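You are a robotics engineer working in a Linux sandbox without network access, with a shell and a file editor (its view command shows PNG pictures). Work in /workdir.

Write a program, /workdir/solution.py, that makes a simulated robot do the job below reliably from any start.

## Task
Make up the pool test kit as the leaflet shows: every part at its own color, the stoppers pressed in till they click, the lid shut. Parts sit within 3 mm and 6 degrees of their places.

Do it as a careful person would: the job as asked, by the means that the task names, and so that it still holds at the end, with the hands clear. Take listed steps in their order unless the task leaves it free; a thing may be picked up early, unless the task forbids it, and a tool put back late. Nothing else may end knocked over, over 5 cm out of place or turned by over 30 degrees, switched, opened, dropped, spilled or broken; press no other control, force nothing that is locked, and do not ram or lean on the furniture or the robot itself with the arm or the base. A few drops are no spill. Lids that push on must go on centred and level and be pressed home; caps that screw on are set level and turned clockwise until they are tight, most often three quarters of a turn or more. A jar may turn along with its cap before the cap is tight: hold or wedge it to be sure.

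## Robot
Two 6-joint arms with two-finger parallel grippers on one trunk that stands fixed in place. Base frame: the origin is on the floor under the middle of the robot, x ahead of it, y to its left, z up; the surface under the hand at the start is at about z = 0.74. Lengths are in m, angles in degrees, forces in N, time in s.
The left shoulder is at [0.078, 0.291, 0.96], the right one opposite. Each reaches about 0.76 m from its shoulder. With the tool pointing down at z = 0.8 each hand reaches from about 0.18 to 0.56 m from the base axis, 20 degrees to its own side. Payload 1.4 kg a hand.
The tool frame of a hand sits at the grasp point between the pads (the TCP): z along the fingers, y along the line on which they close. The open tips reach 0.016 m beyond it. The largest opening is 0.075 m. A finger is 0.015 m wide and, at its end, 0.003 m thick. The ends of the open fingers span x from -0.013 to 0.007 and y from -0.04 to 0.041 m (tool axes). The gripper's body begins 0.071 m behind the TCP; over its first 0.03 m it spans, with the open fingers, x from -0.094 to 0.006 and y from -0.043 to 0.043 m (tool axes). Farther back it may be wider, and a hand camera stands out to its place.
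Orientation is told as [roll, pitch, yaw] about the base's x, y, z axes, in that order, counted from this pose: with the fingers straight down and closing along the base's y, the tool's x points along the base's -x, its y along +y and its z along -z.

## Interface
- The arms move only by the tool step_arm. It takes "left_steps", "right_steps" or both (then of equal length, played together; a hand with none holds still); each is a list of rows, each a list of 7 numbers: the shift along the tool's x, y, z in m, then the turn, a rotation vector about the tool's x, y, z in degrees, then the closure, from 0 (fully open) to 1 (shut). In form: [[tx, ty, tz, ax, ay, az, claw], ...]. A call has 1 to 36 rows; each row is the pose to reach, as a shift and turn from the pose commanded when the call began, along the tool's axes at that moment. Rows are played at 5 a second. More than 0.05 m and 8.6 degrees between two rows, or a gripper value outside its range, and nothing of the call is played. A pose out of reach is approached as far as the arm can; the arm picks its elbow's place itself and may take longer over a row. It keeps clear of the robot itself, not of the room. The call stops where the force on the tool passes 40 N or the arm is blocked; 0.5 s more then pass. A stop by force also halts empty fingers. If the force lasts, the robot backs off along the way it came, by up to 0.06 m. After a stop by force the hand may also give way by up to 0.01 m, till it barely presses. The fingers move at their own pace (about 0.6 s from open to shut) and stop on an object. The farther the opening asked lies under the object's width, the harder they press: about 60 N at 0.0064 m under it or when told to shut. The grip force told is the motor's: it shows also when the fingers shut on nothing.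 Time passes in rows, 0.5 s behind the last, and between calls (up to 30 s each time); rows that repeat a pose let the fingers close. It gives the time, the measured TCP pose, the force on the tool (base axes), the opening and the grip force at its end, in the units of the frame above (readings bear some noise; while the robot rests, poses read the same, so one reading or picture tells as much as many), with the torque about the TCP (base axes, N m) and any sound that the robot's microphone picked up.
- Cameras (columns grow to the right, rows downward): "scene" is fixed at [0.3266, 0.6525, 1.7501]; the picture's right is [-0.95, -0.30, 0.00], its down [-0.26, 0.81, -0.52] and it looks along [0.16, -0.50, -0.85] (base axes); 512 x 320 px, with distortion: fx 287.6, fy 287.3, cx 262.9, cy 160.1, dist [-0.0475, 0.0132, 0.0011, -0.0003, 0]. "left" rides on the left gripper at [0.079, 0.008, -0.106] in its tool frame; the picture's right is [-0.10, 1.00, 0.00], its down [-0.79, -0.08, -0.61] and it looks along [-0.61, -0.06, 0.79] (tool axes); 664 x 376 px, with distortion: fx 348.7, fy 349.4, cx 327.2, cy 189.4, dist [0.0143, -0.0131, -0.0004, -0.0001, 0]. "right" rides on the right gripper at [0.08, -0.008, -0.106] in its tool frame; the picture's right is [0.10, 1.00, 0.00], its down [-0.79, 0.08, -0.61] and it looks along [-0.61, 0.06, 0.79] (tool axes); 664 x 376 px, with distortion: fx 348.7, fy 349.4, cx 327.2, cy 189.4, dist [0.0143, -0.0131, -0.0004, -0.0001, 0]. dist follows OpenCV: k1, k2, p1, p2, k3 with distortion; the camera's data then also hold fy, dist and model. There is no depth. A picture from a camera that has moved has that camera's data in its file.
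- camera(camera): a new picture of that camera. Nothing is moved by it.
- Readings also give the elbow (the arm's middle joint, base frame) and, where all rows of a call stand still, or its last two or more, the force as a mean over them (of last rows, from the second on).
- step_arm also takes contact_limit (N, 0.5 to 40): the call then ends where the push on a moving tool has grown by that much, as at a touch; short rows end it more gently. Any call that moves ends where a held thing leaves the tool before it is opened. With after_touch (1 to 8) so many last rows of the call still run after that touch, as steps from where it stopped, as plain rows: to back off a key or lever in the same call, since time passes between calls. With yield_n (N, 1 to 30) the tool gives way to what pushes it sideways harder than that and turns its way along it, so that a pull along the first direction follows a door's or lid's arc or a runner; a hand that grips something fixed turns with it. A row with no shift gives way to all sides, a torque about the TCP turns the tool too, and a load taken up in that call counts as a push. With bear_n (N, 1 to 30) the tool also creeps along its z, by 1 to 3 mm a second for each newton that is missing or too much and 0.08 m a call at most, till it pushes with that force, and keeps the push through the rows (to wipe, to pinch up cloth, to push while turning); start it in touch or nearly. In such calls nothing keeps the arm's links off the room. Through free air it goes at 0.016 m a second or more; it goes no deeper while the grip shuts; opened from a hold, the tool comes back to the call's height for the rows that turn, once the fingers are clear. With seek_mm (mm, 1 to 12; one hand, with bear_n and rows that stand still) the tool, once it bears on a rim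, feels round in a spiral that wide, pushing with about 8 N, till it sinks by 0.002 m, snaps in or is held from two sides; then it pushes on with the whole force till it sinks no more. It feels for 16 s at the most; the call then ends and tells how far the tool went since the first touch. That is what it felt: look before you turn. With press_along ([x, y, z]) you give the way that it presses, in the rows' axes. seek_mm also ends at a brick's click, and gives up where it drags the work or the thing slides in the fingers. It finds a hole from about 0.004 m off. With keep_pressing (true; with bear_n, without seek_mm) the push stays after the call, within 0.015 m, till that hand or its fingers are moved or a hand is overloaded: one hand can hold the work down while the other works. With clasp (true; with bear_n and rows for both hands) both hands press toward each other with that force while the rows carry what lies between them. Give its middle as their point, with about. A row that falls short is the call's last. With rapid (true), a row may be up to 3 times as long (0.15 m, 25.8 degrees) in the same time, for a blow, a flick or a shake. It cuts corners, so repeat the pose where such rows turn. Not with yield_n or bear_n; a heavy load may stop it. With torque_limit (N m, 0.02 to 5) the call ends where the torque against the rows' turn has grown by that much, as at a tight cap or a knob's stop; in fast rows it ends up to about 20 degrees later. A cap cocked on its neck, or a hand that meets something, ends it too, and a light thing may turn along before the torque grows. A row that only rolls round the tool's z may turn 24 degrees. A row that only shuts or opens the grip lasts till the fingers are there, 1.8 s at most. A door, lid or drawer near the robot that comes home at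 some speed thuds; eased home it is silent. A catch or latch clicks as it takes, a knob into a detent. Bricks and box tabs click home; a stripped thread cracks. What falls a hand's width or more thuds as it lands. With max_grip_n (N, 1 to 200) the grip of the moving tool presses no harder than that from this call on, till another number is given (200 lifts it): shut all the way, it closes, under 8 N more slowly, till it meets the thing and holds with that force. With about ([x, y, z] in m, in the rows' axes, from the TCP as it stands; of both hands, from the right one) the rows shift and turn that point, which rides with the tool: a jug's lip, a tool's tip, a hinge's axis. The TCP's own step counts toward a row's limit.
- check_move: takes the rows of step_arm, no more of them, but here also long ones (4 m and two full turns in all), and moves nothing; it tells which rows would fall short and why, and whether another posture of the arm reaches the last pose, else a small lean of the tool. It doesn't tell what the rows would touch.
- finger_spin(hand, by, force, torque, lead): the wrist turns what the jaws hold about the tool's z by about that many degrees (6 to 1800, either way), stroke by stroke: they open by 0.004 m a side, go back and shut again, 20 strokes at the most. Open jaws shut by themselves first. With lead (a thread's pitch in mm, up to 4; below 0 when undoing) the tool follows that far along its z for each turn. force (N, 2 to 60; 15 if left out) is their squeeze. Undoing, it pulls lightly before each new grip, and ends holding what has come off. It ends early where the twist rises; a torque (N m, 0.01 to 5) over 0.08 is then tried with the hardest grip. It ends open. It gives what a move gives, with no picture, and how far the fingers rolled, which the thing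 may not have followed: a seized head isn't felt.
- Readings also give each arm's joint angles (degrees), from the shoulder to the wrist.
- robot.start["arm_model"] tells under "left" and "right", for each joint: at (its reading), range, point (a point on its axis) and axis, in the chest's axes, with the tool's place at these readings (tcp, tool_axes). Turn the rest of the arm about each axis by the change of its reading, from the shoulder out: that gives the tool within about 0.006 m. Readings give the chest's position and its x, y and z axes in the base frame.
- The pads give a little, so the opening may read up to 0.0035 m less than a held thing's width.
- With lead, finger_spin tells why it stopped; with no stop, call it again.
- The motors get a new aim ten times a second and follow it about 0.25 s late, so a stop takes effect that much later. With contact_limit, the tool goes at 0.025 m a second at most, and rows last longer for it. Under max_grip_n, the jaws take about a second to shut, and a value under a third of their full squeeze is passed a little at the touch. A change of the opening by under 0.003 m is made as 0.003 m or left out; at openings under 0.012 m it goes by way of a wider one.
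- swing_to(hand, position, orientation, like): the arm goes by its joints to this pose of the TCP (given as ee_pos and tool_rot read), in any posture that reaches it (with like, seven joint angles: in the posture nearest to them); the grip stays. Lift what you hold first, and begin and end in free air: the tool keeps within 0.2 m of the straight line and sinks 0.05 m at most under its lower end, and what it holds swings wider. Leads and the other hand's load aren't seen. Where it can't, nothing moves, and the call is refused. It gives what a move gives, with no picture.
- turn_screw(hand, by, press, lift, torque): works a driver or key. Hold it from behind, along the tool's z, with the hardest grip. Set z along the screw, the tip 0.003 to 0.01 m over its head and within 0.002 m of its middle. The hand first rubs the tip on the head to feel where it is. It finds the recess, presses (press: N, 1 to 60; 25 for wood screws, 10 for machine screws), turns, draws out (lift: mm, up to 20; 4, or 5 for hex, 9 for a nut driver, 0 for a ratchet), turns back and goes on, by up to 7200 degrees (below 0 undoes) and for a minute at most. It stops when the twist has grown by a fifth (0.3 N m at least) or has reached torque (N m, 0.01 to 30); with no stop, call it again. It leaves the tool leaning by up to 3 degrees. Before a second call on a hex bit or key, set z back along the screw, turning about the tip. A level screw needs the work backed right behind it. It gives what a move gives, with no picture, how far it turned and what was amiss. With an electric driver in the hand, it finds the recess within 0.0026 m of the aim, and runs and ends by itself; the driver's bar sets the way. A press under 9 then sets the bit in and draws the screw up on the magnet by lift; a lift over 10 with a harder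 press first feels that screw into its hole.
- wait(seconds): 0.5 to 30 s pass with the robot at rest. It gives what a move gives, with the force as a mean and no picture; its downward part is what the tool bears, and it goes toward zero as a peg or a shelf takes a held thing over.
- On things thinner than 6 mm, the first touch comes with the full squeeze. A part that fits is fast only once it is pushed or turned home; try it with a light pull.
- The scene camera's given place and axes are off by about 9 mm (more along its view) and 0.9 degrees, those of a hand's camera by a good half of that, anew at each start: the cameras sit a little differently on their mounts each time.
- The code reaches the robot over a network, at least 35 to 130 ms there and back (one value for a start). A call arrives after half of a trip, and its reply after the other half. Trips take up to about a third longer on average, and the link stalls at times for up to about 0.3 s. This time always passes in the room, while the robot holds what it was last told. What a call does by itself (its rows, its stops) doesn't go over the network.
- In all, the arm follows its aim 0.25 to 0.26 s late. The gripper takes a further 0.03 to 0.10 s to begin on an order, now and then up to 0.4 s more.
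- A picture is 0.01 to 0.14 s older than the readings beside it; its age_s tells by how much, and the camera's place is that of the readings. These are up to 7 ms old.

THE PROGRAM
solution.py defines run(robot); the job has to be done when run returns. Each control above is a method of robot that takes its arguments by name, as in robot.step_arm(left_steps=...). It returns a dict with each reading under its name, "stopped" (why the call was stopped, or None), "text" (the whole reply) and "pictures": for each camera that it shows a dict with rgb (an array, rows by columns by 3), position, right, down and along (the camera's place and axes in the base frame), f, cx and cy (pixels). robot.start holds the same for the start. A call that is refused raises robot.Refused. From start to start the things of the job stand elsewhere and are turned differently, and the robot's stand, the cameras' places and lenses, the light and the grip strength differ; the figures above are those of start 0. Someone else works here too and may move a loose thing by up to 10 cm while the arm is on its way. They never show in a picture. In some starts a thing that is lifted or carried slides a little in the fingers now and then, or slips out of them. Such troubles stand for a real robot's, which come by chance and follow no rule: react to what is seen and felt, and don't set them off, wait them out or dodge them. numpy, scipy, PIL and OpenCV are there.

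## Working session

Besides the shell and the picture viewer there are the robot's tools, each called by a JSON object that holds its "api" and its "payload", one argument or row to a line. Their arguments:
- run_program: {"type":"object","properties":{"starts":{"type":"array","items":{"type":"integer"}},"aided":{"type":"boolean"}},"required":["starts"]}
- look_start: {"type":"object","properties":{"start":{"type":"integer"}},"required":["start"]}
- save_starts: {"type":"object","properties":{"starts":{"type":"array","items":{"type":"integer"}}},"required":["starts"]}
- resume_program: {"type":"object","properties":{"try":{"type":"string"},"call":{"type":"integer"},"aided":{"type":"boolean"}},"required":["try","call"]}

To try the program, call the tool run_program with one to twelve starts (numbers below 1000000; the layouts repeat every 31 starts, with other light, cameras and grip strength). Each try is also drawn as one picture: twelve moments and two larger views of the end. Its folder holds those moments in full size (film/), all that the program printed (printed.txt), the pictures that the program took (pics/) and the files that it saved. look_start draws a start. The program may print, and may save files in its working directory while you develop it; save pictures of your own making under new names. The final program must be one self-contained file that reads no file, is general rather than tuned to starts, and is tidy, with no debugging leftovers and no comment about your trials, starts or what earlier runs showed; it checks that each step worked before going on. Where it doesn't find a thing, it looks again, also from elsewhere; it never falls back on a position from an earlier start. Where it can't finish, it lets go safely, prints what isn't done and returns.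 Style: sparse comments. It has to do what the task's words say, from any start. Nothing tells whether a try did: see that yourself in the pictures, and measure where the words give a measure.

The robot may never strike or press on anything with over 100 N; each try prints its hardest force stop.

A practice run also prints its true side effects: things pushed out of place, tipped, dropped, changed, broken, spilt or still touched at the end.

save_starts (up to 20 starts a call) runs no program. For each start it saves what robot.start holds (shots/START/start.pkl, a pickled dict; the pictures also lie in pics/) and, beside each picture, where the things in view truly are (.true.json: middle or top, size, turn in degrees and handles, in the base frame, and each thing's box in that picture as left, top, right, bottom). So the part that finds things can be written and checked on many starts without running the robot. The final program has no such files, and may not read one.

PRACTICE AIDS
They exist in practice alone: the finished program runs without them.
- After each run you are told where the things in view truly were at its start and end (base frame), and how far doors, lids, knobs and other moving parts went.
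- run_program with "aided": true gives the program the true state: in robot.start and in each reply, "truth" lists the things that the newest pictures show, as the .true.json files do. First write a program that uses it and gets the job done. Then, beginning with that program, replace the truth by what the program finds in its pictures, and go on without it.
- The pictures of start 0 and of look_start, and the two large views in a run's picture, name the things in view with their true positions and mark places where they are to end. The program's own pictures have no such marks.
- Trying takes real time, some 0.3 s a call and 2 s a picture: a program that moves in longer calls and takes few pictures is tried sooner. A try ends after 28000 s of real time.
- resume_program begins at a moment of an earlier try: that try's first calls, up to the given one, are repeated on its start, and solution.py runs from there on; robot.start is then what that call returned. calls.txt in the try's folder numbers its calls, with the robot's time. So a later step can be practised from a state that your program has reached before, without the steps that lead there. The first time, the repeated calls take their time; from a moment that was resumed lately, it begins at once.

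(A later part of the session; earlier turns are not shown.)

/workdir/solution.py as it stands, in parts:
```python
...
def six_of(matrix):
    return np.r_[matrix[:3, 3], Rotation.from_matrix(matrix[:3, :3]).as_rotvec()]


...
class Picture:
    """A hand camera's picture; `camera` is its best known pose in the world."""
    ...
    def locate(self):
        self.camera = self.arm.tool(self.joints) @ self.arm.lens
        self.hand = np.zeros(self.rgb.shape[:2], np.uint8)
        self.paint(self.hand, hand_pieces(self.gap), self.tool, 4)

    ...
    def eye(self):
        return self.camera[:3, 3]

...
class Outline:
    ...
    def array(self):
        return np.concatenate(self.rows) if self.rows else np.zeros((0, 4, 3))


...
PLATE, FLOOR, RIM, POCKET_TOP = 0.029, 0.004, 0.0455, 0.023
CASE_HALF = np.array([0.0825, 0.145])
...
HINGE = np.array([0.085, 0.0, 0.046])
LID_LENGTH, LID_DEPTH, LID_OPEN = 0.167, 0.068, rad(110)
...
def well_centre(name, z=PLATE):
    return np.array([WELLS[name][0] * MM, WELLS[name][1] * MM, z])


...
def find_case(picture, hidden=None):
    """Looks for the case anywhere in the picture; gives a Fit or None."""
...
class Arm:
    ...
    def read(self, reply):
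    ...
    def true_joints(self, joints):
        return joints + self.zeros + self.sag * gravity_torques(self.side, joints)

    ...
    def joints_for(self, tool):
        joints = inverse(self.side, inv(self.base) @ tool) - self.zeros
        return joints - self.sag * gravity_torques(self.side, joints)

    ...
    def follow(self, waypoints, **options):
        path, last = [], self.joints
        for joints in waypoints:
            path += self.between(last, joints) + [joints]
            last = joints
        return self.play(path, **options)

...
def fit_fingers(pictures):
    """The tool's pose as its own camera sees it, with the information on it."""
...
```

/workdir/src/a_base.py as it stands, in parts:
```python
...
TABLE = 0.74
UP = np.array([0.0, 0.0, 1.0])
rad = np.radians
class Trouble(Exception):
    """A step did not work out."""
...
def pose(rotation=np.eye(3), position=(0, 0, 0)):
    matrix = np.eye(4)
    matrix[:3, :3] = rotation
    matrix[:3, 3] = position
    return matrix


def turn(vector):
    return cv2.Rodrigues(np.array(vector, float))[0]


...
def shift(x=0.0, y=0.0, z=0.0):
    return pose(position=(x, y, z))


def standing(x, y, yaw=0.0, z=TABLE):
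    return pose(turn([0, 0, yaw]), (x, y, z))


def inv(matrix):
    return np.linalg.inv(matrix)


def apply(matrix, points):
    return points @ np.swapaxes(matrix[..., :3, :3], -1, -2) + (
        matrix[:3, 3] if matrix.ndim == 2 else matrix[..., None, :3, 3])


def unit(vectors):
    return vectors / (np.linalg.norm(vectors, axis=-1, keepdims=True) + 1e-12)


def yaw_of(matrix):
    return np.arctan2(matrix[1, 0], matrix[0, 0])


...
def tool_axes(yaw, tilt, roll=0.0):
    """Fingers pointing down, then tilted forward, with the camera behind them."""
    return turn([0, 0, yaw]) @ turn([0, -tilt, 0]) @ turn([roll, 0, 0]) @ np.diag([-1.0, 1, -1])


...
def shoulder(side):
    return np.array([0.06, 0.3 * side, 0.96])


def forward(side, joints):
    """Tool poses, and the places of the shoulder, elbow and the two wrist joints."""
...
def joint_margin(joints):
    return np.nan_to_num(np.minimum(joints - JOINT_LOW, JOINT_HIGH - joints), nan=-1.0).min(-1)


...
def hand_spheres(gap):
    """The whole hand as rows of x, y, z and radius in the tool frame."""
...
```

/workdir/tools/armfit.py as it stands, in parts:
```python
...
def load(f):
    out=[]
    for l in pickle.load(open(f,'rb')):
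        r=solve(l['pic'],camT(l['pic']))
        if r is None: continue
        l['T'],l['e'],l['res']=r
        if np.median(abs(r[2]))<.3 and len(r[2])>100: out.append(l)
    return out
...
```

```bash
cd /workdir && cat runs/006_start0/printed.txt | head -30; cat runs/006_start3/printed.txt | head -30; cat tools/mont.py; ls runs/006_start0/pics | head -50; ls shots/0 shots/0/pics; python3 -c "
import json;d=json.load(open('shots/0/pics/000_scene.true.json'));print(type(d));print(json.dumps(d)[:1500])"
```

```text
case [0.48722729 0.1214339 ] 0.3859384983571253 266 1.0
skip left 0 0
left -50 10 0 (244, np.float64(1.0)); left -25 35 0.06 (269, np.float64(0.94)); left 0 20 0.03 (306, np.float64(1.0)); left 25 35 0.06 (301, np.float64(0.98)); left 50 10 0 (299, np.float64(1.0)); left 10 30 0 (307, np.float64(1.0)); left -10 5 0 (281, np.float64(1.0)); 
fingers 120 0.9836065573770492
skip right 0 0
skip right -50 10
skip right -25 35
right 0 20 0.03 (294, np.float64(1.0)); right 25 35 0.06 (236, np.float64(0.94)); skip right 50 10
right 10 30 0 (290, np.float64(0.97)); skip right -10 5

fingers 120 0.9836065573770492
cost 17.784893012580138 112 1.1237432956695557
case [0.35577808 0.0222273 ] -2.0772010631754902 220 0.995475113122172
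left 0 0 0 (293, np.float64(1.0)); left -50 10 0 (221, np.float64(1.0)); left -25 35 0.06 (278, np.float64(0.98)); left 0 20 0.03 (293, np.float64(1.0)); skip left 25 35
left 50 10 0 (303, np.float64(1.0)); left 10 30 0.03 (301, np.float64(1.0)); left -10 5 0 (254, np.float64(1.0)); 
fingers 120 0.9836065573770492
skip right 0 0
right -50 10 0 (308, np.float64(1.0)); skip right -25 35
right 0 20 0.03 (266, np.float64(1.0)); right 25 35 0.06 (286, np.float64(0.98)); right 50 10 0 (207, np.float64(0.93)); right 10 30 0 (287, np.float64(0.99)); right -10 5 0 (264, np.float64(1.0)); 
fingers 120 0.9836065573770492
cost 49.56574765053762 130 1.6392555236816406
import sys,cv2,numpy as np
def mont(files,out,cols=2,scale=1.0,labels=True):
    ims=[]
    for f in files:
        im=cv2.imread(f) if isinstance(f,str) else f
        im=cv2.resize(im,None,fx=scale,fy=scale,interpolation=cv2.INTER_CUBIC if scale>1 else cv2.INTER_AREA)
        if labels and isinstance(f,str): cv2.putText(im,f[-34:],(3,12),0,0.4,(0,255,255),1)
        ims.append(im)
    h=max(i.shape[0] for i in ims);w=max(i.shape[1] for i in ims)
    rows=(len(ims)+cols-1)//cols
    M=np.zeros((rows*h,cols*w,3),np.uint8)
    for k,i in enumerate(ims):
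        M[k//cols*h:k//cols*h+i.shape[0],k%cols*w:k%cols*w+i.shape[1]]=i
    cv2.imwrite(out,M)
if __name__=='__main__':
    mont(sys.argv[4:],sys.argv[1],int(sys.argv[2]),float(sys.argv[3]))
000_left.json
000_left.png
000_right.json
000_right.png
000_scene.json
000_scene.png
005_left.json
005_left.png
007_left.json
007_left.png
009_left.json
009_left.png
012_left.json
012_left.png
015_left.json
015_left.png
017_left.json
017_left.png
020_left.json
020_left.png
022_left.json
022_left.png
025_right.json
025_right.png
027_right.json
027_right.png
029_right.json
029_right.png
032_right.json
032_right.png
035_right.json
035_right.png
037_right.json
037_right.png
040_right.json
040_right.png
042_right.json
042_right.png
045_left.json
045_left.png
047_left.json
047_left.png
050_left.json
050_left.png
052_left.json
052_left.png
055_left.json
055_left.png
057_left.json
057_left.png
shots/0:
pics
start.pkl

shots/0/pics:
000_left.json
000_left.png
000_left.true.json
000_right.json
000_right.png
000_right.true.json
000_scene.json
000_scene.png
000_scene.true.json
<class 'dict'>
{"time_s": 0.0, "things": [{"name": "green reagent bottle", "centre": [0.336, 0.347, 0.782], "size": [0.026, 0.026, 0.085], "yaw": 141.0, "tilt": 0, "foot_top_z": [0.74, 0.825], "box": [283, 224, 291, 237]}, {"name": "red reagent bottle", "centre": [0.437, 0.454, 0.782], "size": [0.026, 0.026, 0.085], "yaw": -66.0, "tilt": 0, "foot_top_z": [0.74, 0.825], "box": [245, 246, 253, 258]}, {"name": "purple reagent bottle", "centre": [0.326, 0.143, 0.782], "size": [0.026, 0.026, 0.085], "yaw": 30.0, "tilt": 0, "foot_top_z": [0.74, 0.825], "box": [300, 173, 308, 188]}, {"name": "yellow reagent bottle", "centre": [0.492, 0.375, 0.782], "size": [0.026, 0.026, 0.085], "yaw": 167.0, "tilt": 0, "foot_top_z": [0.74, 0.825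], "box": [237, 218, 246, 231]}, {"name": "black reagent bottle", "centre": [0.593, 0.447, 0.782], "size": [0.026, 0.026, 0.085], "yaw": -20.0, "tilt": 0, "foot_top_z": [0.74, 0.825], "box": [201, 229, 212, 242]}, {"name": "blue reagent bottle", "centre": [0.448, 0.316, 0.782], "size": [0.026, 0.026, 0.085], "yaw": 129.0, "tilt": 0, "foot_top_z": [0.74, 0.825], "box": [255, 206, 263, 219]}, {"name": "pink reagent bottle", "centre": [0.429, 0.523, 0.782], "size": [0.026, 0.026, 0.085], "yaw": 13.0, "tilt": 0, "foot_top_z": [0.74, 0.825], "box": [240, 268, 249, 279]}, {"name": "orange reagent bottle", "centre": [0.607, 0.551, 0.782], "size": [0.026, 0.026, 0.085], "yaw": -2.0, "tilt": 0, "foot_top_z": [0.74, 0.825], "box": [184, 258, 196, 270]}, {"name": "large brown reagent
```

View /workdir/start0/pics/000_scene.png

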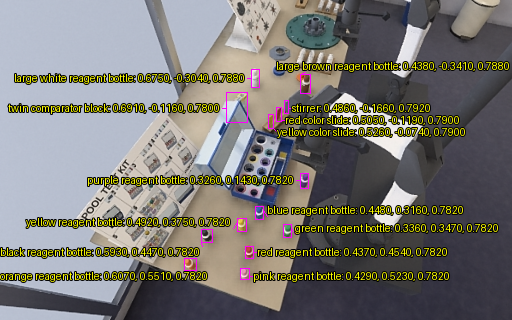

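```bash
cd /workdir && python3 tools/mont.py v/m.png 3 0.75 $(ls runs/006_start0/pics/0{05,07,09,12,15,17,25,27,29,32,35,37}_*.png)
```

```text
(no output)
```

View /workdir/v/m.png

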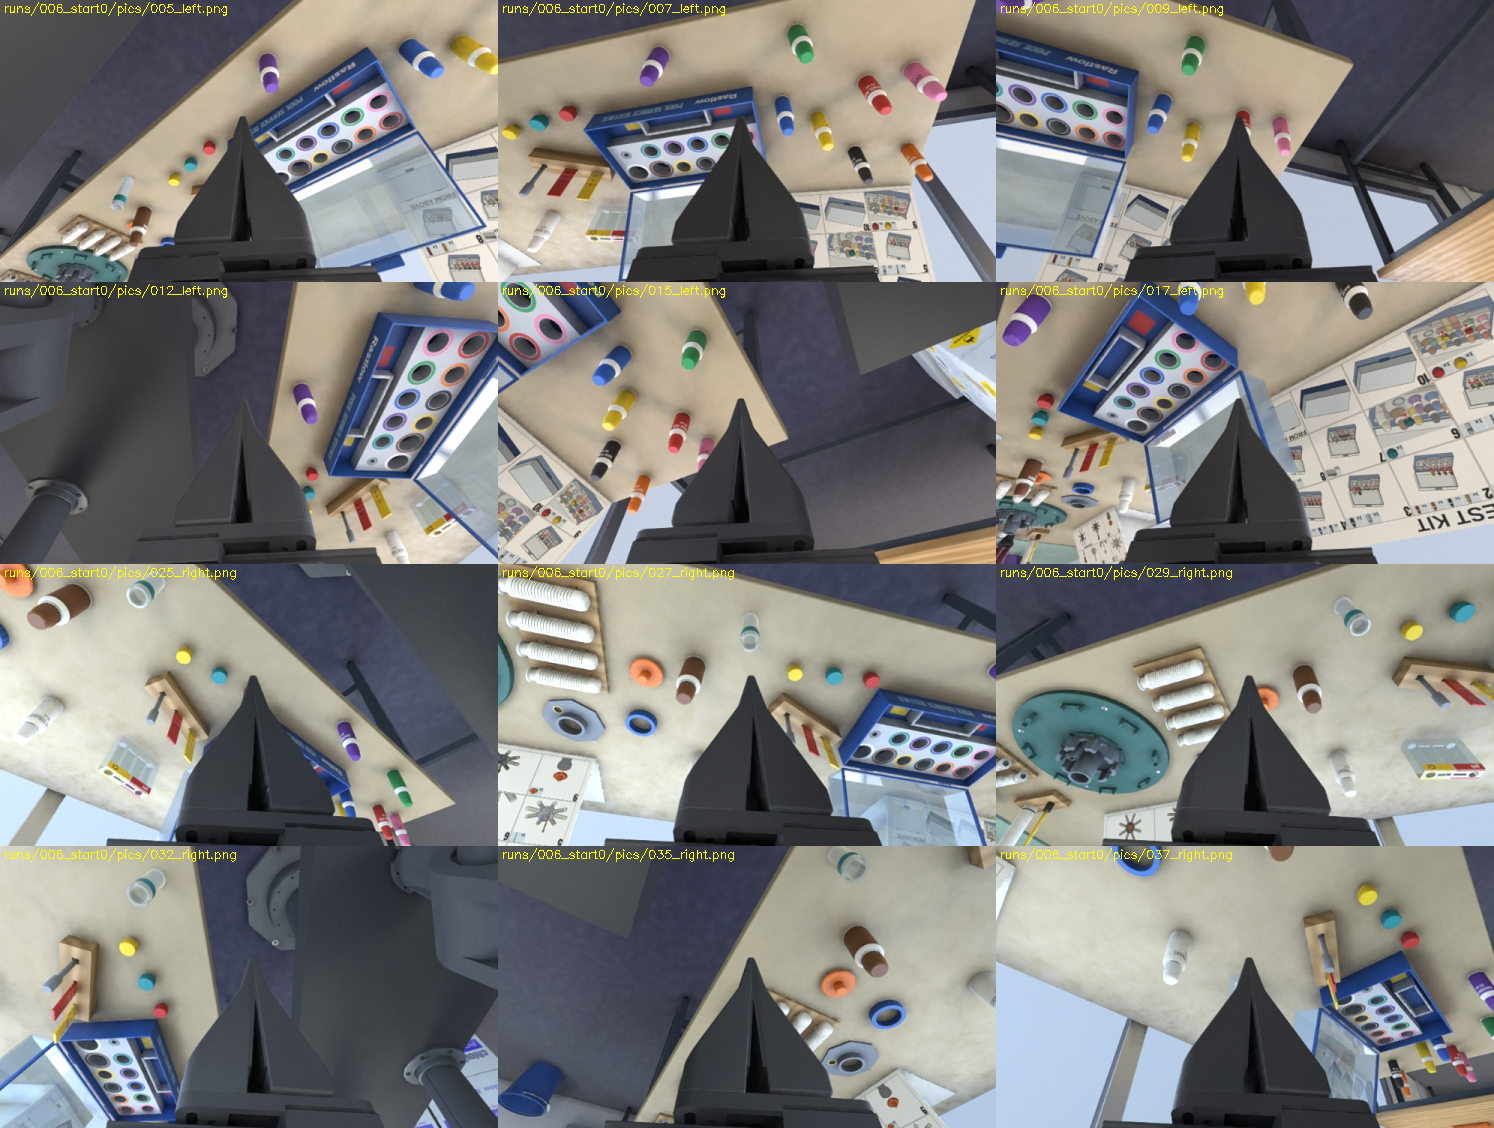

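```bash
cd /workdir && ls runs/005_start0/pics/*.png | wc -l; python3 tools/mont.py v/m.png 5 0.45 $(ls runs/005_start0/pics/*.png | grep -v scene)
```

```text
27
```

View /workdir/v/m.png

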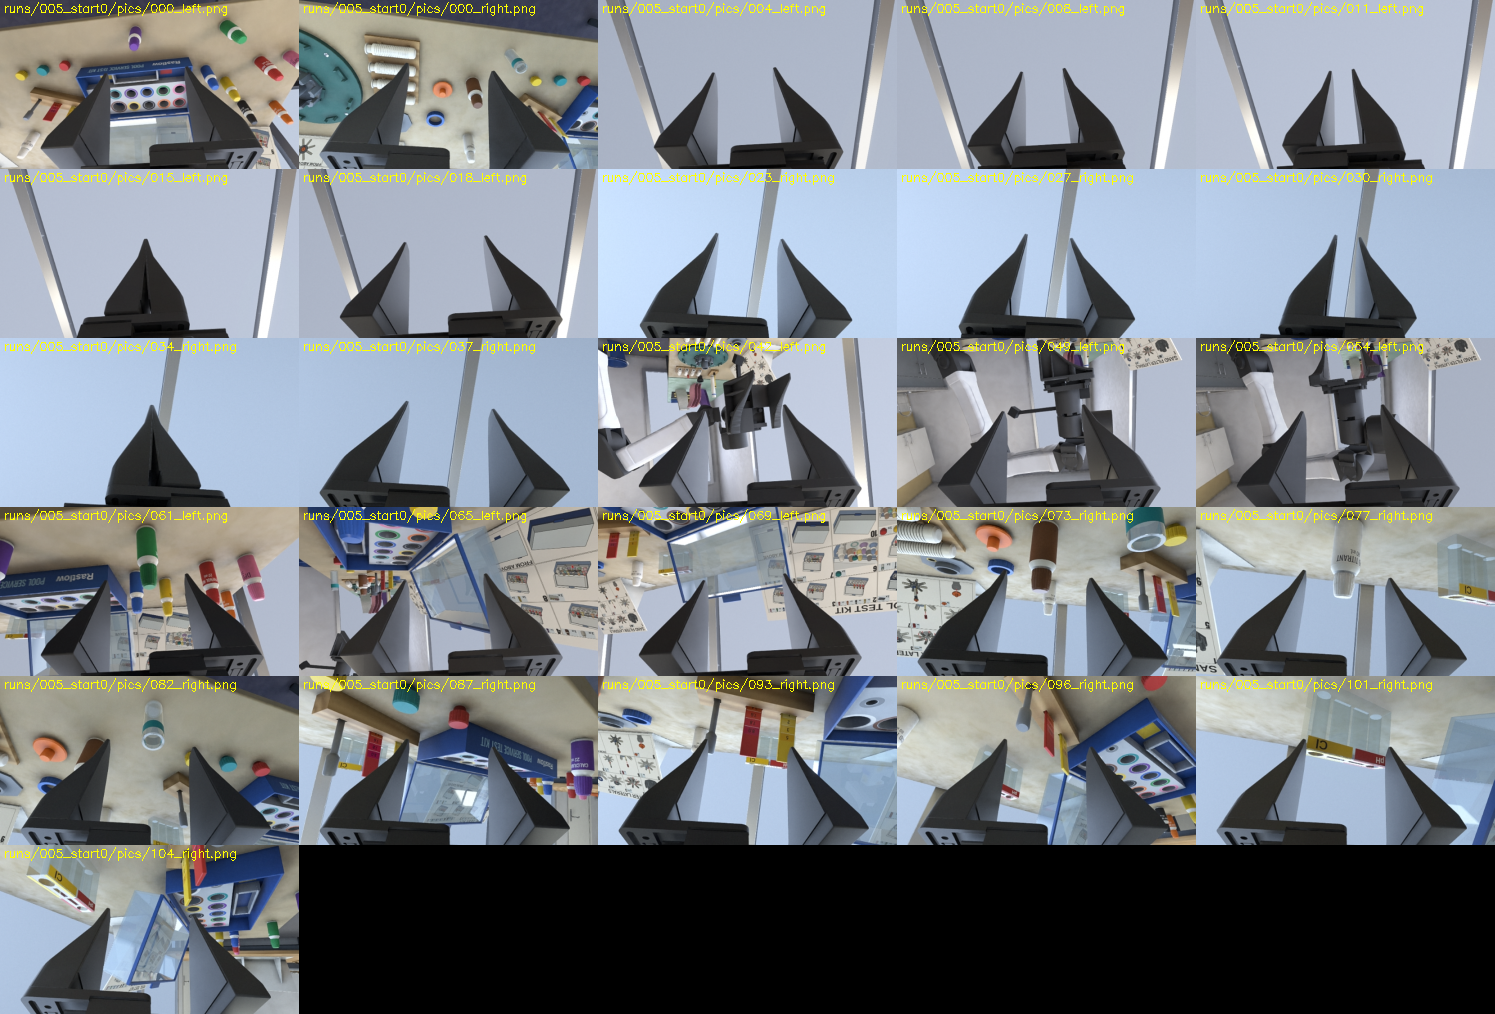

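```bash
cd /workdir && cat > tools/layouts.py <<'E'
import json,glob,pickle,numpy as np
SHORT={'twin comparator block':'block','stirrer':'stirrer','sample tube':'tube'}
def short(n):
    if n in SHORT: return SHORT[n]
    n=n.replace(' reagent bottle','').replace('large ','').replace(' color slide',' slide')
    return n
def layout(s):
    d={}
    for f in glob.glob(f'/workdir/shots/{s}/pics/*.true.json'):
        for t in json.load(open(f))['things']: d[short(t['name'])]=t
    return d
if __name__=='__main__':
    names=set()
    for s in range(20): names|=set(layout(s))
    print(sorted(names))
    for s in range(20):
        d=layout(s);o=f'{s:2d} n={len(d)} '
        for k in d:
            if 'case' in k or k in('block','red slide','white','brown','tube'):
                c=d[k]['centre'];r=np.hypot(c[0]-.06,c[1]+.3);b=np.degrees(np.arctan2(c[1]+.3,c[0]-.06))
                if k in('block','red slide'): o+=f"{k[:5]}({c[0]:.2f},{c[1]:.2f}) r{r:.2f} rel{(d[k]['yaw']-b+180)%360-180:.0f}; "
                else: o+=f"{k[:9]} r{r:.2f}; "
        print(o)
E
python3 tools/layouts.py
```

```text
['black', 'block', 'blue', 'brown', 'green', 'orange', 'pink', 'purple', 'red', 'red slide', 'red stopper', 'stirrer', 'teal stopper', 'tube', 'white', 'yellow', 'yellow slide', 'yellow stopper']
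 0 n=16 brown r0.38; white r0.62; block(0.69,-0.12) r0.66 rel-122; red s(0.51,-0.12) r0.48 rel-136; tube r0.28; 
 1 n=16 brown r0.22; white r0.31; block(0.63,-0.36) r0.58 rel-70; red s(0.55,-0.40) r0.50 rel-88; tube r0.39; 
 2 n=16 brown r0.52; white r0.48; block(0.42,-0.22) r0.37 rel66; red s(0.61,-0.09) r0.59 rel-131; tube r0.28; 
 3 n=16 brown r0.51; white r0.44; block(0.19,-0.27) r0.14 rel-95; red s(0.35,-0.25) r0.29 rel-86; tube r0.53; 
 4 n=16 brown r0.39; white r0.64; block(0.45,-0.22) r0.39 rel-32; red s(0.58,-0.25) r0.52 rel-74; tube r0.37; 
 5 n=16 brown r0.39; white r0.40; block(0.39,-0.26) r0.33 rel-101; red s(0.58,-0.30) r0.52 rel-85; tube r0.55; 
 6 n=16 brown r0.54; white r0.64; block(0.65,-0.23) r0.60 rel75; red s(0.51,-0.28) r0.45 rel-79; tube r0.36; 
 7 n=16 brown r0.48; white r0.56; block(0.42,-0.49) r0.41 rel-140; red s(0.42,-0.36) r0.37 rel-76; tube r0.24; 
 8 n=16 brown r0.64; white r0.31; block(0.56,-0.53) r0.55 rel-136; red s(0.53,-0.36) r0.47 rel-92; tube r0.38; 
 9 n=16 brown r0.47; white r0.46; block(0.36,-0.47) r0.34 rel-26; red s(0.43,-0.32) r0.37 rel-95; 
10 n=16 brown r0.40; white r0.41; block(0.30,-0.14) r0.29 rel-144; red s(0.57,-0.28) r0.51 rel-101; tube r0.36; 
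11 n=16 brown r0.47; white r0.59; block(0.33,-0.30) r0.27 rel85; red s(0.67,-0.27) r0.61 rel-109; tube r0.35; 
12 n=16 brown r0.57; white r0.57; block(0.41,-0.49) r0.39 rel55; red s(0.40,-0.27) r0.34 rel-123; tube r0.63; 
13 n=16 brown r0.52; white r0.55; block(0.19,-0.11) r0.23 rel-153; red s(0.40,-0.32) r0.34 rel-89; tube r0.42; 
14 n=16 brown r0.50; white r0.56; block(0.78,-0.13) r0.74 rel-41; red s(0.49,-0.25) r0.43 rel-100; tube r0.35; 
15 n=16 brown r0.43; white r0.47; block(0.68,-0.33) r0.62 rel-171; red s(0.58,-0.27) r0.52 rel-87; tube r0.35; 
16 n=16 brown r0.63; white r0.33; block(0.69,-0.40) r0.64 rel22; red s(0.49,-0.30) r0.43 rel-117; tube r0.27; 
17 n=16 brown r0.30; white r0.63; block(0.70,-0.20) r0.65 rel-28; red s(0.43,-0.33) r0.37 rel-112; tube r0.27; 
18 n=16 brown r0.59; block(0.45,-0.31) r0.39 rel39; red s(0.46,-0.13) r0.44 rel-127; 
19 n=16 brown r0.34; white r0.72; block(0.36,-0.36) r0.31 rel-2; red s(0.53,-0.17) r0.48 rel-129; tube r0.65; 
```

```bash
cd /workdir && python3 tools/mont.py v/m.png 4 0.56 $(for i in $(seq 0 19); do echo shots/$i/pics/000_right.png; done)
```

```text
(no output)
```

View /workdir/v/m.png

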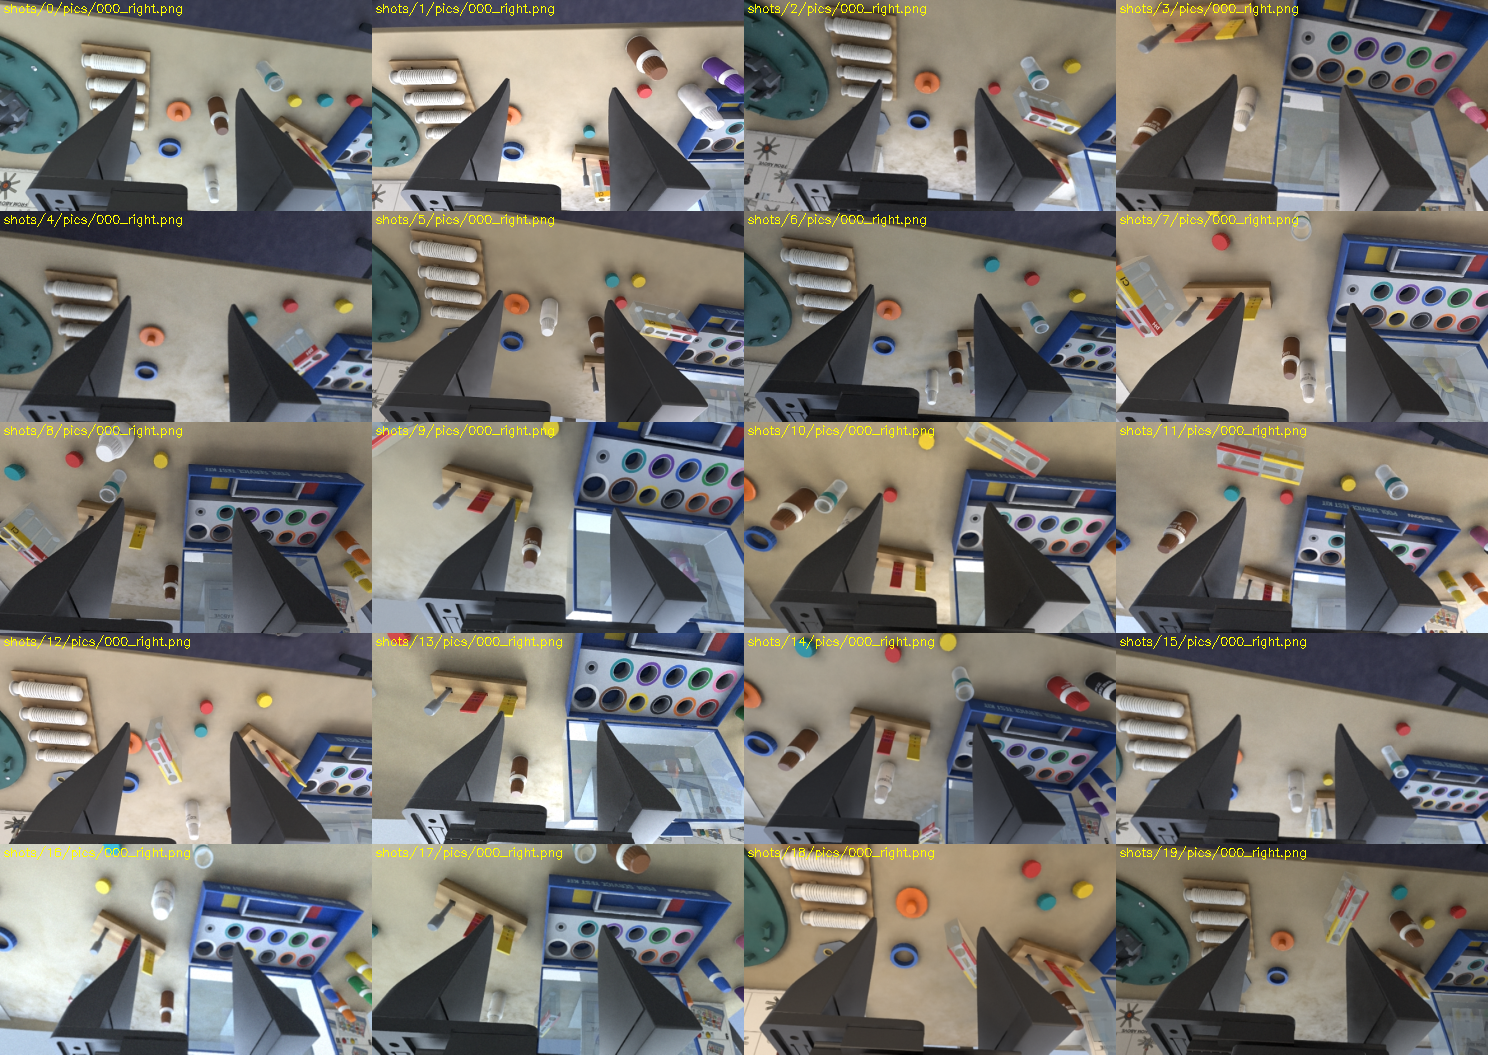

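```bash
cd /workdir && python3 - <<'E'
import re
s=open('src/a_base.py').read()
s=s.replace('''    matrix = np.eye(4)
    matrix[:3, :3] = rotation
    matrix[:3, 3] = position
    return matrix
''','''    matrix = np.zeros(np.broadcast_shapes(np.shape(rotation)[:-2], np.shape(position)[:-1]) + (4, 4))
    matrix[..., :3, :3], matrix[..., :3, 3], matrix[..., 3, 3] = rotation, position, 1
    return matrix
''')
s=s.replace('''    return turn([0, 0, yaw]) @ turn([0, -tilt, 0]) @ turn([roll, 0, 0]) @ np.diag([-1.0, 1, -1])
''','''    angles = np.stack(np.broadcast_arrays(yaw, np.negative(tilt), roll), -1)
    return Rotation.from_euler('ZYX', angles).as_matrix() * [-1, 1, -1]
''')
open('src/a_base.py','w').write(s)
E
cat > src/e_space.py <<'E'
# ---------------------------------------------------------------- keeping clear of things

FAR = 0.03
THINGS_TOP = 0.105


def solid(frame, low, high, rounded=False):
    """A box between two corners in `frame`, or the upright cylinder within it."""
    low, high = np.array(low, float), np.array(high, float)
    half = (high - low) / 2
    return frame @ shift(*(low + high) / 2), half, min(half[:2]) if rounded else 0.0


def clearance(points, radii, solids):
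    """The least gap (FAR at most) between each set of spheres and the solids."""
    flat = points.reshape(-1, 3).astype(np.float32)
    radii = np.broadcast_to(radii, points.shape[:-1]).ravel()
    gaps = np.full(len(flat), FAR)
    columns, reach = np.ascontiguousarray(flat.T), FAR + radii.max(initial=0)
    for frame, half, rounding in solids:
        extent = abs(frame[:3, :3]) @ half + reach
        near = np.flatnonzero(abs(columns[2] - frame[2, 3]) < extent[2])
        for axis in (1, 0):
            near = near[abs(columns[axis, near] - frame[axis, 3]) < extent[axis]]
        if len(near):
            x, y, z = (abs((flat[near] - frame[:3, 3]) @ frame[:3, :3]) - half + [rounding, rounding, 0]).T
            side = np.hypot(np.maximum(x, 0), np.maximum(y, 0)) + np.minimum(np.maximum(x, y), 0) - rounding
            distance = np.hypot(np.maximum(side, 0), np.maximum(z, 0)) + np.minimum(np.maximum(side, z), 0)
            gaps[near] = np.minimum(gaps[near], distance - radii[near])
    return gaps.reshape(points.shape[:-1]).min(-1)


def table_solid(height=0.0):
    return solid(shift(z=TABLE), (0.1, -2, -0.2), (2, 2, height))


def lid_frame(case, angle):
    """At the hinge, with x running back from the lid's free edge and z out through its top."""
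    return case @ pose(turn([0, angle, 0]), HINGE)


def lid_solids(case, angle):
    lid, half = lid_frame(case, angle), CASE_HALF[1]
    return [solid(lid, (-LID_LENGTH, -half, LID_DEPTH - 0.004), (0, half, LID_DEPTH)),
            solid(lid, (-LID_LENGTH, -half, 0), (0, 0.004 - half, LID_DEPTH)),
            solid(lid, (-LID_LENGTH, half - 0.004, 0), (0, half, LID_DEPTH)),
            solid(lid, (-LID_LENGTH - 0.003, -half, 0), (0.004 - LID_LENGTH, half, LID_DEPTH)),
            solid(lid, (-0.004, -half, 0), (0, half, LID_DEPTH)),
            solid(lid, (-LID_LENGTH - 0.006, -0.025, -0.02), (-LID_LENGTH, 0.025, 0.01))]


def case_solids(case):
    x, y = CASE_HALF
    return [solid(case, (-x, -y, 0), (0.003 - x, y, RIM)), solid(case, (x - 0.003, -y, 0), (x, y, RIM)),
            solid(case, (-x, -y, 0), (x, 0.003 - y, RIM)), solid(case, (-x, y - 0.003, 0), (x, y, RIM)),
            solid(case, (-0.026, -y, 0), (x, y, PLATE)), solid(case, (-x, -y, 0), (0, y, POCKET_TOP))]


ROBOT_SOLIDS = [solid(np.eye(4), (-0.3, -0.44, 0.85), (0.15, 0.44, 0.905))] + [
    solid(shift(*shoulder(side)), (-0.05, -0.05, -0.06), (0.06, 0.05, 0.045), True) for side in (1, -1)]
LINK_RADIUS = 0.035


def link_points(arm, joints):
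    """Points along the forearm and the wrist."""
    places = apply(arm.base, forward(arm.side, arm.true_joints(joints))[1])
    shares = np.array([[0, 1, 0, 0], [0, 0.6, 0.4, 0], [0, 0.4, 0.6, 0], [0, 0.2, 0.8, 0], [0, 0, 1, 0],
                       [0, 0, 0.5, 0.5], [0, 0, 0, 1]])
    return shares @ places


def arm_solids(arm):
    hand = apply(arm.tool(), np.array([[0, 0, -0.01], [-0.044, 0, -0.07], [0.07, 0, -0.11]]))
    return [solid(shift(*point), [-0.05] * 3, [0.05] * 3, True) for point in [*link_points(arm, arm.joints), *hand]]


def room_for(arm, joints, spheres, solids):
    """The least gap that the arm and the spheres on its tool leave, for each row of joint readings."""
    tools = arm.tool(joints)
    points = np.concatenate([apply(tools, spheres[:, :3]), link_points(arm, joints)], -2)
    radii = np.r_[spheres[:, 3], [LINK_RADIUS] * 7]
    return clearance(points, radii, solids)


def travel(start, end):
    return np.linalg.norm((end - start) * [1, 1, 0.8, 0.5, 0.5, 0.3], axis=-1)


def tucked(arm, heading, radius=0.22, height=1.02):
    place = shoulder(arm.side) + [radius * np.cos(heading), radius * np.sin(heading), height - 0.96]
    return arm.joints_for(pose(tool_axes(heading, rad(10)), place))


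def route(arm, goal, spheres, solids):
    """Waypoints that take the arm to `goal` with room to spare."""
    def stopovers(joints):
        tool = arm.tool(joints)
        inward = -np.array([np.cos(joints[0]), np.sin(joints[0]), 0])
        moved = [shift(*(back * inward + rise * UP)) @ tool
                 for back in (0, 0.05, 0.13) for rise in (0, 0.04, 0.1, 0.17) if back or rise]
        others = [*arm.joints_for(np.array(moved)), tucked(arm, joints[0]), tucked(arm, joints[0], 0.26, 1.1)]
        return [joints] + [q for q in others if joint_margin(q) > 0]

    legs = {}

    def is_free(start, end):
        key = start.tobytes() + end.tobytes()
        if key not in legs:
            path = np.linspace(start, end, 3 + int(travel(start, end) / 0.06))
            gaps = room_for(arm, path, spheres, solids)
            needed = np.minimum(ends[0] + 0.04 * travel(arm.joints, path), ends[1] + 0.04 * travel(path, goal))
            legs[key] = np.all(gaps > np.minimum(needed - 0.002, 0.018))
        return legs[key]

    ends = room_for(arm, np.array([arm.joints, goal]), spheres, solids)
    ways = [(arm.joints, a, b, goal) for a in stopovers(arm.joints) for b in stopovers(goal)]
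    for way in sorted(ways, key=lambda way: sum(map(travel, way, way[1:]))):
        if is_free(*way[:2]) and is_free(*way[2:]) and is_free(*way[1:3]):
            return [end for start, end in zip(way, way[1:]) if end is not start]
    raise Trouble('no free way for the arm')


E
cat > src/g_survey.py <<'E'
# ---------------------------------------------------------------- the bench and how to look at it

# First views, before anything is known: heading away from the other arm, the tool's yaw beside it, its tilt.
FIRST_VIEWS = rad([(30, 0, -20), (5, 0, 0), (-25, 0, 0), (-50, 0, -15)])


class Bench:
    def __init__(self, robot):
        self.arms = [Arm(robot, name) for name in ('left', 'right')]
        self.case, self.lid = None, LID_OPEN
        self.pictures = []
        self.random = np.random.default_rng(1)

    def other(self, arm):
        return self.arms[arm is self.arms[0]]

    def fixed_solids(self, arm):
        solids = ROBOT_SOLIDS + arm_solids(self.other(arm))
        if self.case is None:
            return solids + [solid(shift(z=TABLE), (0.38, -1, 0), (1, 1, 0.21))]
        return solids + case_solids(self.case) + lid_solids(self.case, self.lid)

    def move(self, arm, goal):
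        """Goes to these readings, over the heads of the things on the table."""
        solids = self.fixed_solids(arm) + [table_solid(THINGS_TOP - 0.015)]
        stopped = arm.follow(route(arm, goal, hand_spheres(arm.gap), solids))
        if stopped:
            raise Trouble(f'the {arm.name} arm was stopped: {stopped}')

    def park(self, arm):
        self.move(arm, tucked(arm, rad(25) * arm.side))

    def look(self, arm):
        self.pictures.append(arm.look())
        return self.pictures[-1]

    def views(self, arm, target, nearest, farthest, count=700):
        """Joint readings and camera poses from which `target` shows in the free part of the picture."""
        def between(low, high):
            return self.random.uniform(low, high, count)
        offset = target - shoulder(arm.side)
        axes = tool_axes(np.arctan2(offset[1], offset[0]) + between(-1.6, 1.6), between(-0.6, 0.9), between(-0.3, 0.3))
        sight = unit(np.c_[between(-0.25, 0.25), between(-0.3, -0.12), np.ones(count)]) @ arm.lens[:3, :3].T
        local = arm.lens[:3, 3] + between(nearest, farthest)[:, None] * sight
        joints = arm.joints_for(pose(axes, target - np.einsum('nij,nj->ni', axes, local)))
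        joints = joints[joint_margin(joints) > rad(5)]
        solids = self.fixed_solids(arm) + [table_solid(THINGS_TOP)]
        joints = joints[room_for(arm, joints, hand_spheres(arm.gap), solids) > 0.025]
        return joints, arm.tool(joints) @ arm.lens

    def in_sight(self, eyes, points):
        """Which points (columns) neither the case nor the robot hides from which eyes (rows)."""
        shares = np.linspace(0.03, 0.9, 16)[:, None]
        rays = points[None, :, None] + shares * (eyes[:, None, None] - points[None, :, None])
        lid = solid(lid_frame(self.case, self.lid), (-LID_LENGTH, -CASE_HALF[1], 0), (0, CASE_HALF[1], LID_DEPTH))
        return clearance(rays, 0.0, [lid, ROBOT_SOLIDS[0]]) > 0

    def first_look(self):
        for arm in self.arms:
            arm.claw = 1
            self.park(arm)
        best = 0
        for arm in self.arms:
            for heading, yaw, tilt in FIRST_VIEWS:
                heading *= arm.side
                place = shoulder(arm.side) + [0.22 * np.cos(heading), 0.22 * np.sin(heading), 0.09]
                self.move(arm, arm.joints_for(pose(tool_axes(heading + yaw, tilt), place)))
                fit = find_case(self.look(arm))
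                if fit and fit.hits > best:
                    best, self.case = fit.hits, standing(*fit.pose[:2, 3], yaw_of(fit.pose))
            self.park(arm)
        if self.case is None:
            raise Trouble('the case was not found')

    def calibrate(self):
        sightings, fingers = [], {}
        wells = apply(self.case, np.array([well_centre(name) for name in ('teal', 'red', 'yellow', 'pink')]))
        for arm in self.arms:
            joints, cameras = self.views(arm, wells.mean(0), 0.22, 0.42, 3000)
            offsets = cameras[:, :3, 3] - wells.mean(0)
            joints = joints[self.in_sight(cameras[:, :3, 3], wells).all(1) & (unit(offsets)[:, 2] > 0.62)]
            chosen = [joints[np.argmin(travel(joints, np.median(joints, 0)))]]
            while len(chosen) < 8:
                chosen.append(joints[np.argmax(np.min([np.linalg.norm(joints - q, axis=1) for q in chosen], 0))])
            while chosen:
                self.move(arm, chosen.pop(np.argmin(travel(arm.joints, np.array(chosen)))))
                picture = self.look(arm)
                fit = find_case(picture)
                if fit:
                    sightings.append((picture, inv(fit.pose) @ picture.camera, fit.information))
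            self.park(arm)
            fingers[arm], fit = fit_fingers([p for p in self.pictures if p.arm is arm])
            debug(arm.name, len(joints), len(sightings), fit.hits)
        self.case, result = calibrate(self.arms, sightings, self.case, fingers)
        debug('cost', result.cost, len(result.fun))
        for picture in self.pictures:
            picture.locate()


E
cat > dev/util.py <<'E'
import pickle, time, sys
np.set_printoptions(precision=3, suppress=True, linewidth=170)
def debug(*a): print(*[np.round(x,3) if isinstance(x,(float,np.floating)) else x for x in a])
class Spy:
    def __init__(s,robot): s.r=robot; s.start=robot.start; s.Refused=robot.Refused; s.log=[]; s.last=robot.start; s.n=0; s.truth={}
    def __getattr__(s,k):
        def call(**kw):
            r=getattr(s.r,k)(**kw); s.n+=1
            for t in r.get('truth') or []: s.truth[t['name']]=t
            if k=='camera':
                d=dict(r['pictures'][kw['camera']]); d['rgb']=cv2.imencode('.png',np.asarray(d['rgb']))[1]
                s.log.append(dict(h=kw['camera'],n=s.n,r={a:b for a,b in s.last.items() if a not in('pictures','text')},pic=d))
            elif 'left_ee_pos' in r: s.last=r
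            return r
        return call
    def save(s,**kw):
        pickle.dump(dict(log=s.log,start=dict(s.start),truth=s.truth,**kw),open('log.pkl','wb'))
E
cat > dev/collect.py <<'E'
def run(robot):
    robot=Spy(robot)
    b=Bench(robot)
    try:
        t=time.time();b.first_look();debug('case',b.case[:2,3],time.time()-t)
        b.calibrate();debug('case',b.case[:2,3],time.time()-t)
    finally:
        robot.save(case=b.case,errors=[(a.base,a.sag,a.zeros,a.lens) for a in b.arms])
E
cat > build.sh <<'E'
#!/bin/bash
cd /workdir; cat src/*.py ${1:+dev/util.py} $@ > solution.py; python3 -c "import solution" 
E
./build.sh dev/collect.py
```

```text
(no output)
```

{"api": "run_program", "payload": {
  "starts": [0,3],
  "aided": true
}}

```text
start 0: the program ran to its end; ended at 85 s after 54 calls; force stops 0; side effects: none; picture: runs/007_start0/film.png
truly, at the start (base frame, m): green reagent bottle middle [0.336, 0.347, 0.782], turned 141.0 degrees; red reagent bottle middle [0.437, 0.454, 0.782], turned -66.0 degrees; purple reagent bottle middle [0.326, 0.143, 0.782], turned 30.0 degrees; yellow reagent bottle middle [0.492, 0.375, 0.782], turned 167.0 degrees; black reagent bottle middle [0.593, 0.447, 0.782], turned -20.0 degrees; blue reagent bottle middle [0.448, 0.316, 0.782], turned 129.0 degrees; pink reagent bottle middle [0.429, 0.523, 0.782], turned 13.0 degrees; orange reagent bottle middle [0.607, 0.551, 0.782], turned -2.0 degrees; large brown reagent bottle middle [0.438, -0.341, 0.788], turned 107.0 degrees; large white reagent bottle middle [0.675, -0.304, 0.788], turned -121.0 degrees; twin comparator block middle [0.691, -0.116, 0.78], turned -106.0 degrees; red color slide middle [0.505, -0.119, 0.79], turned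 -114.0 degrees; yellow color slide middle [0.526, -0.074, 0.79], turned -114.0 degrees; sample tube middle [0.343, -0.269, 0.778], turned 119.0 degrees; stirrer middle [0.486, -0.166, 0.792], turned -114.0 degrees; red stopper middle [0.389, -0.051, 0.751], turned 92.0 degrees
truly, at the end (base frame, m): green reagent bottle middle [0.336, 0.347, 0.782], turned 141.0 degrees; red reagent bottle middle [0.437, 0.454, 0.782], turned -66.0 degrees; purple reagent bottle middle [0.326, 0.143, 0.782], turned 30.0 degrees; yellow reagent bottle middle [0.492, 0.375, 0.782], turned 167.0 degrees; black reagent bottle middle [0.593, 0.447, 0.782], turned -20.0 degrees; blue reagent bottle middle [0.448, 0.316, 0.782], turned 129.0 degrees; pink reagent bottle middle [0.429, 0.523, 0.782], turned 13.0 degrees; orange reagent bottle middle [0.607, 0.551, 0.782], turned -2.0 degrees; large brown reagent bottle middle [0.438, -0.341, 0.788], turned 107.0 degrees; large white reagent bottle middle [0.675, -0.304, 0.788], turned -121.0 degrees; twin comparator block middle [0.691, -0.116, 0.78], turned -106.0 degrees; red color slide middle [0.505, -0.119, 0.79], turned -114.0 degrees; yellow color slide middle [0.526, -0.074, 0.79], turned -114.0 degrees; sample tube middle [0.343, -0.269, 0.778], turned 119.0 degrees; stirrer middle [0.486, -0.166, 0.792], turned -114.0 degrees; red stopper middle [0.389, -0.051, 0.751], turned 92.0 degrees
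case [0.49  0.124] 19.137
left 514 8 120
right 69 16 120
cost 172.806 148
case [0.484 0.118] 72.326

start 3: the program ran to its end; ended at 101 s after 54 calls; force stops 0; side effects: none; picture: runs/007_start3/film.png
truly, at the start (base frame, m): green reagent bottle middle [0.256, 0.367, 0.782], turned -45.0 degrees; red reagent bottle middle [0.453, 0.33, 0.782], turned -100.0 degrees; purple reagent bottle middle [0.187, -0.06, 0.782], turned 56.0 degrees; yellow reagent bottle middle [0.557, 0.08, 0.782], turned -54.0 degrees; black reagent bottle middle [0.381, 0.314, 0.782], turned 24.0 degrees; pink reagent bottle middle [0.411, 0.231, 0.782], turned 59.0 degrees; orange reagent bottle middle [0.206, 0.056, 0.782], turned 1.0 degrees; large brown reagent bottle middle [0.569, -0.369, 0.788], turned -126.0 degrees; large white reagent bottle middle [0.484, -0.182, 0.788], turned -164.0 degrees; twin comparator block middle [0.194, -0.269, 0.78], turned -82.0 degrees; red color slide middle [0.346, -0.246, 0.79], turned -75.0 degrees; yellow color slide middle [0.333, -0.197, 0.79], turned -75.0 degrees; sample tube middle [0.552, -0.107, 0.778], turned 101.0 degrees; stirrer middle [0.36, -0.294, 0.792], turned -75.0 degrees; red stopper middle [0.251, -0.206, 0.751], turned -42.0 degrees; yellow stopper middle [0.214, -0.116, 0.751], turned 161.0 degrees
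truly, at the end (base frame, m): green reagent bottle middle [0.256, 0.367, 0.782], turned -45.0 degrees; red reagent bottle middle [0.453, 0.33, 0.782], turned -100.0 degrees; purple reagent bottle middle [0.187, -0.06, 0.782], turned 56.0 degrees; yellow reagent bottle middle [0.557, 0.08, 0.782], turned -54.0 degrees; black reagent bottle middle [0.381, 0.314, 0.782], turned 24.0 degrees; blue reagent bottle middle [0.213, 0.199, 0.782], turned -82.0 degrees; pink reagent bottle middle [0.411, 0.231, 0.782], turned 59.0 degrees; orange reagent bottle middle [0.206, 0.056, 0.782], turned 1.0 degrees; large brown reagent bottle middle [0.569, -0.369, 0.788], turned -126.0 degrees; large white reagent bottle middle [0.484, -0.182, 0.788], turned -164.0 degrees; twin comparator block middle [0.194, -0.269, 0.78], turned -82.0 degrees; red color slide middle [0.346, -0.246, 0.79], turned -75.0 degrees; yellow color slide middle [0.333, -0.197, 0.79], turned -75.0 degrees; sample tube middle [0.552, -0.107, 0.778], turned 101.0 degrees; stirrer middle [0.36, -0.294, 0.792], turned -75.0 degrees; red stopper middle [0.251, -0.206, 0.751], turned -42.0 degrees
truly, parts that move: test kit lid turns from 0 (shut) to 110 (open) degrees: 110 at the start, 110 to 110 on the way, 110 at the end
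case [0.335 0.054] 19.63
left 721 8 120
right 441 16 120
cost 54.061 148
case [0.334 0.034] 76.761
```

```bash
cd /workdir && cat > tools/replay.py <<'E'
import sys,pickle,types,importlib
sys.path.insert(0,'/workdir');sys.path.insert(0,'/workdir/tools')
import solution as S
from solution import *
from mont import mont
def load(run):
    L=pickle.load(open(f'/workdir/runs/{run}/log.pkl','rb'))
    robot=types.SimpleNamespace(start=L['start'])
    b=Bench(robot)
    if L.get('errors'):
        for a,e in zip(b.arms,L['errors']): a.base,a.sag,a.zeros,a.lens=e[:4]
    b.case=L.get('case')
    for e in L['log']:
        a=b.arms[e['h']=='right'];a.read(e['r']);d=dict(e['pic']);d['rgb']=cv2.imdecode(d['rgb'],1)
        p=Picture(d,a);p.n=e['n'];b.pictures.append(p)
    return b,L
def bgr(p): return np.ascontiguousarray(np.clip(p.rgb[...,::-1],0,255).astype(np.uint8))
E
cat > tools/c1.py <<'E'
from replay import *
for run in sys.argv[1:]:
    b,L=load(run)
    sight=[]
    for k,p in enumerate(b.pictures):
        f=find_case(p)
        if not f: print(k,'none');continue
        d=six_of(inv(b.case)@f.pose)
        print(k,p.arm.name[0],np.degrees(p.joints).round(0),f.hits,(d[:3]*1e3).round(1),np.degrees(d[3:]).round(2))
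    for a in b.arms: print(np.degrees(a.zeros),np.degrees(a.sag),six_of(inv(a.given_lens)@a.lens)*np.r_[[1e3]*3,[57.3]*3])
E
cd tools && python3 c1.py 007_start0
```

```text
0 l [27. -0.  4. 87.  0.  0.] 235 [ 0.9  2.8 -2.4] [0.62 0.05 0.27]
1 l [24. -0.  4. 88. -0. -0.] 252 [-0.3 -0.  -1.8] [0.57 0.   0.  ]
2 l [12. -1.  3. 88. -0.  0.] 302 [-0.1  1.  -0.9] [ 0.43 -0.15  0.05]
3 l [ 9. -1.  4. 88.  0.  0.] 306 [-0.5  1.1 -1.2] [ 0.46 -0.18 -0.02]
4 none
5 none
6 none
7 none
8 l [  1.  -1.  23.  44. -20.  68.] 282 [-0.2 -0.7  0. ] [-0.05  0.16 -0.2 ]
9 l [-13.  22.  -5.  58.  -3.  -7.] 308 [-0.5 -0.7 -0.2] [ 0.07 -0.05 -0.01]
10 l [  3.  15.  -1.  70. -23. -74.] 228 [ 1.2  1.6 -0.4] [ 0.44 -0.05  0.27]
11 l [-27.  -2.  25.  42.  12. -51.] 299 [ 0.  -1.  -0.3] [-0.09 -0.1  -0.15]
12 l [ -42.   17.   -5.   67.   23. -105.] 271 [-0.9 -0.7 -0.1] [-0.13  0.03 -0.08]
13 l [-40.  34. -14.  77.  31.  61.] 294 [-0.1 -0.   0.5] [-0.14 -0.14 -0.23]
14 l [-23.  55. -49.  83.  15. -55.] 248 [ 0.1  0.8 -0.1] [ 0.07 -0.01  0.18]
15 l [  6.  45. -40.  80. -20.  99.] 199 [0.5 1.7 0.8] [0.15 0.39 0.09]
16 r [34. 26. -9. 52.  8. 30.] 302 [-1.8  1.5 -0.2] [-0.15  0.23  0.07]
17 r [ 52.  27. -19.  60. -13.  56.] 308 [-0.3  1.2  2.4] [-0.01 -0.13 -0.01]
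18 r [ 44.  39. -31.  57.   3.   6.] 276 [-0.9 -1.4 -0.5] [-0.05  0.3  -0.17]
19 r [ 38.  34. -22.  54.  13. -54.] 267 [ 0.7 -2.9 -0.5] [-0.33  0.58 -0.07]
20 r [ 28.  54. -61.  75.  21. -47.] 254 [16.8  5.  18.2] [ 1.2  -2.23 -0.06]
21 r [ 54.  55. -62.  79. -10.  -9.] 227 [-1.3 -0.8  0.6] [-0.16  0.21 -0.03]
22 r [ 50.  54. -47.  63. -10.  39.] 300 [-1.1 -0.3 -0. ] [-0.07  0.03 -0.16]
23 r [ 35.  58. -55.  77.  21.  72.] 245 [ 0.4 -0.4 -1.2] [-0.22 -0.03 -0.11]
[-0.782 -0.798  0.345  0.577 -0.23  -0.014] [ 0.     0.057 -0.071  0.45   0.911  0.   ] [  1.828  -2.638 -10.944  -0.481   0.225   0.214]
[-0.226  1.179 -1.969  4.179 -1.77  -1.418] [ 0.     0.057 -0.071  0.45   0.911  0.   ] [-4.969 -0.672 -3.401 -0.238  0.547 -0.133]
```

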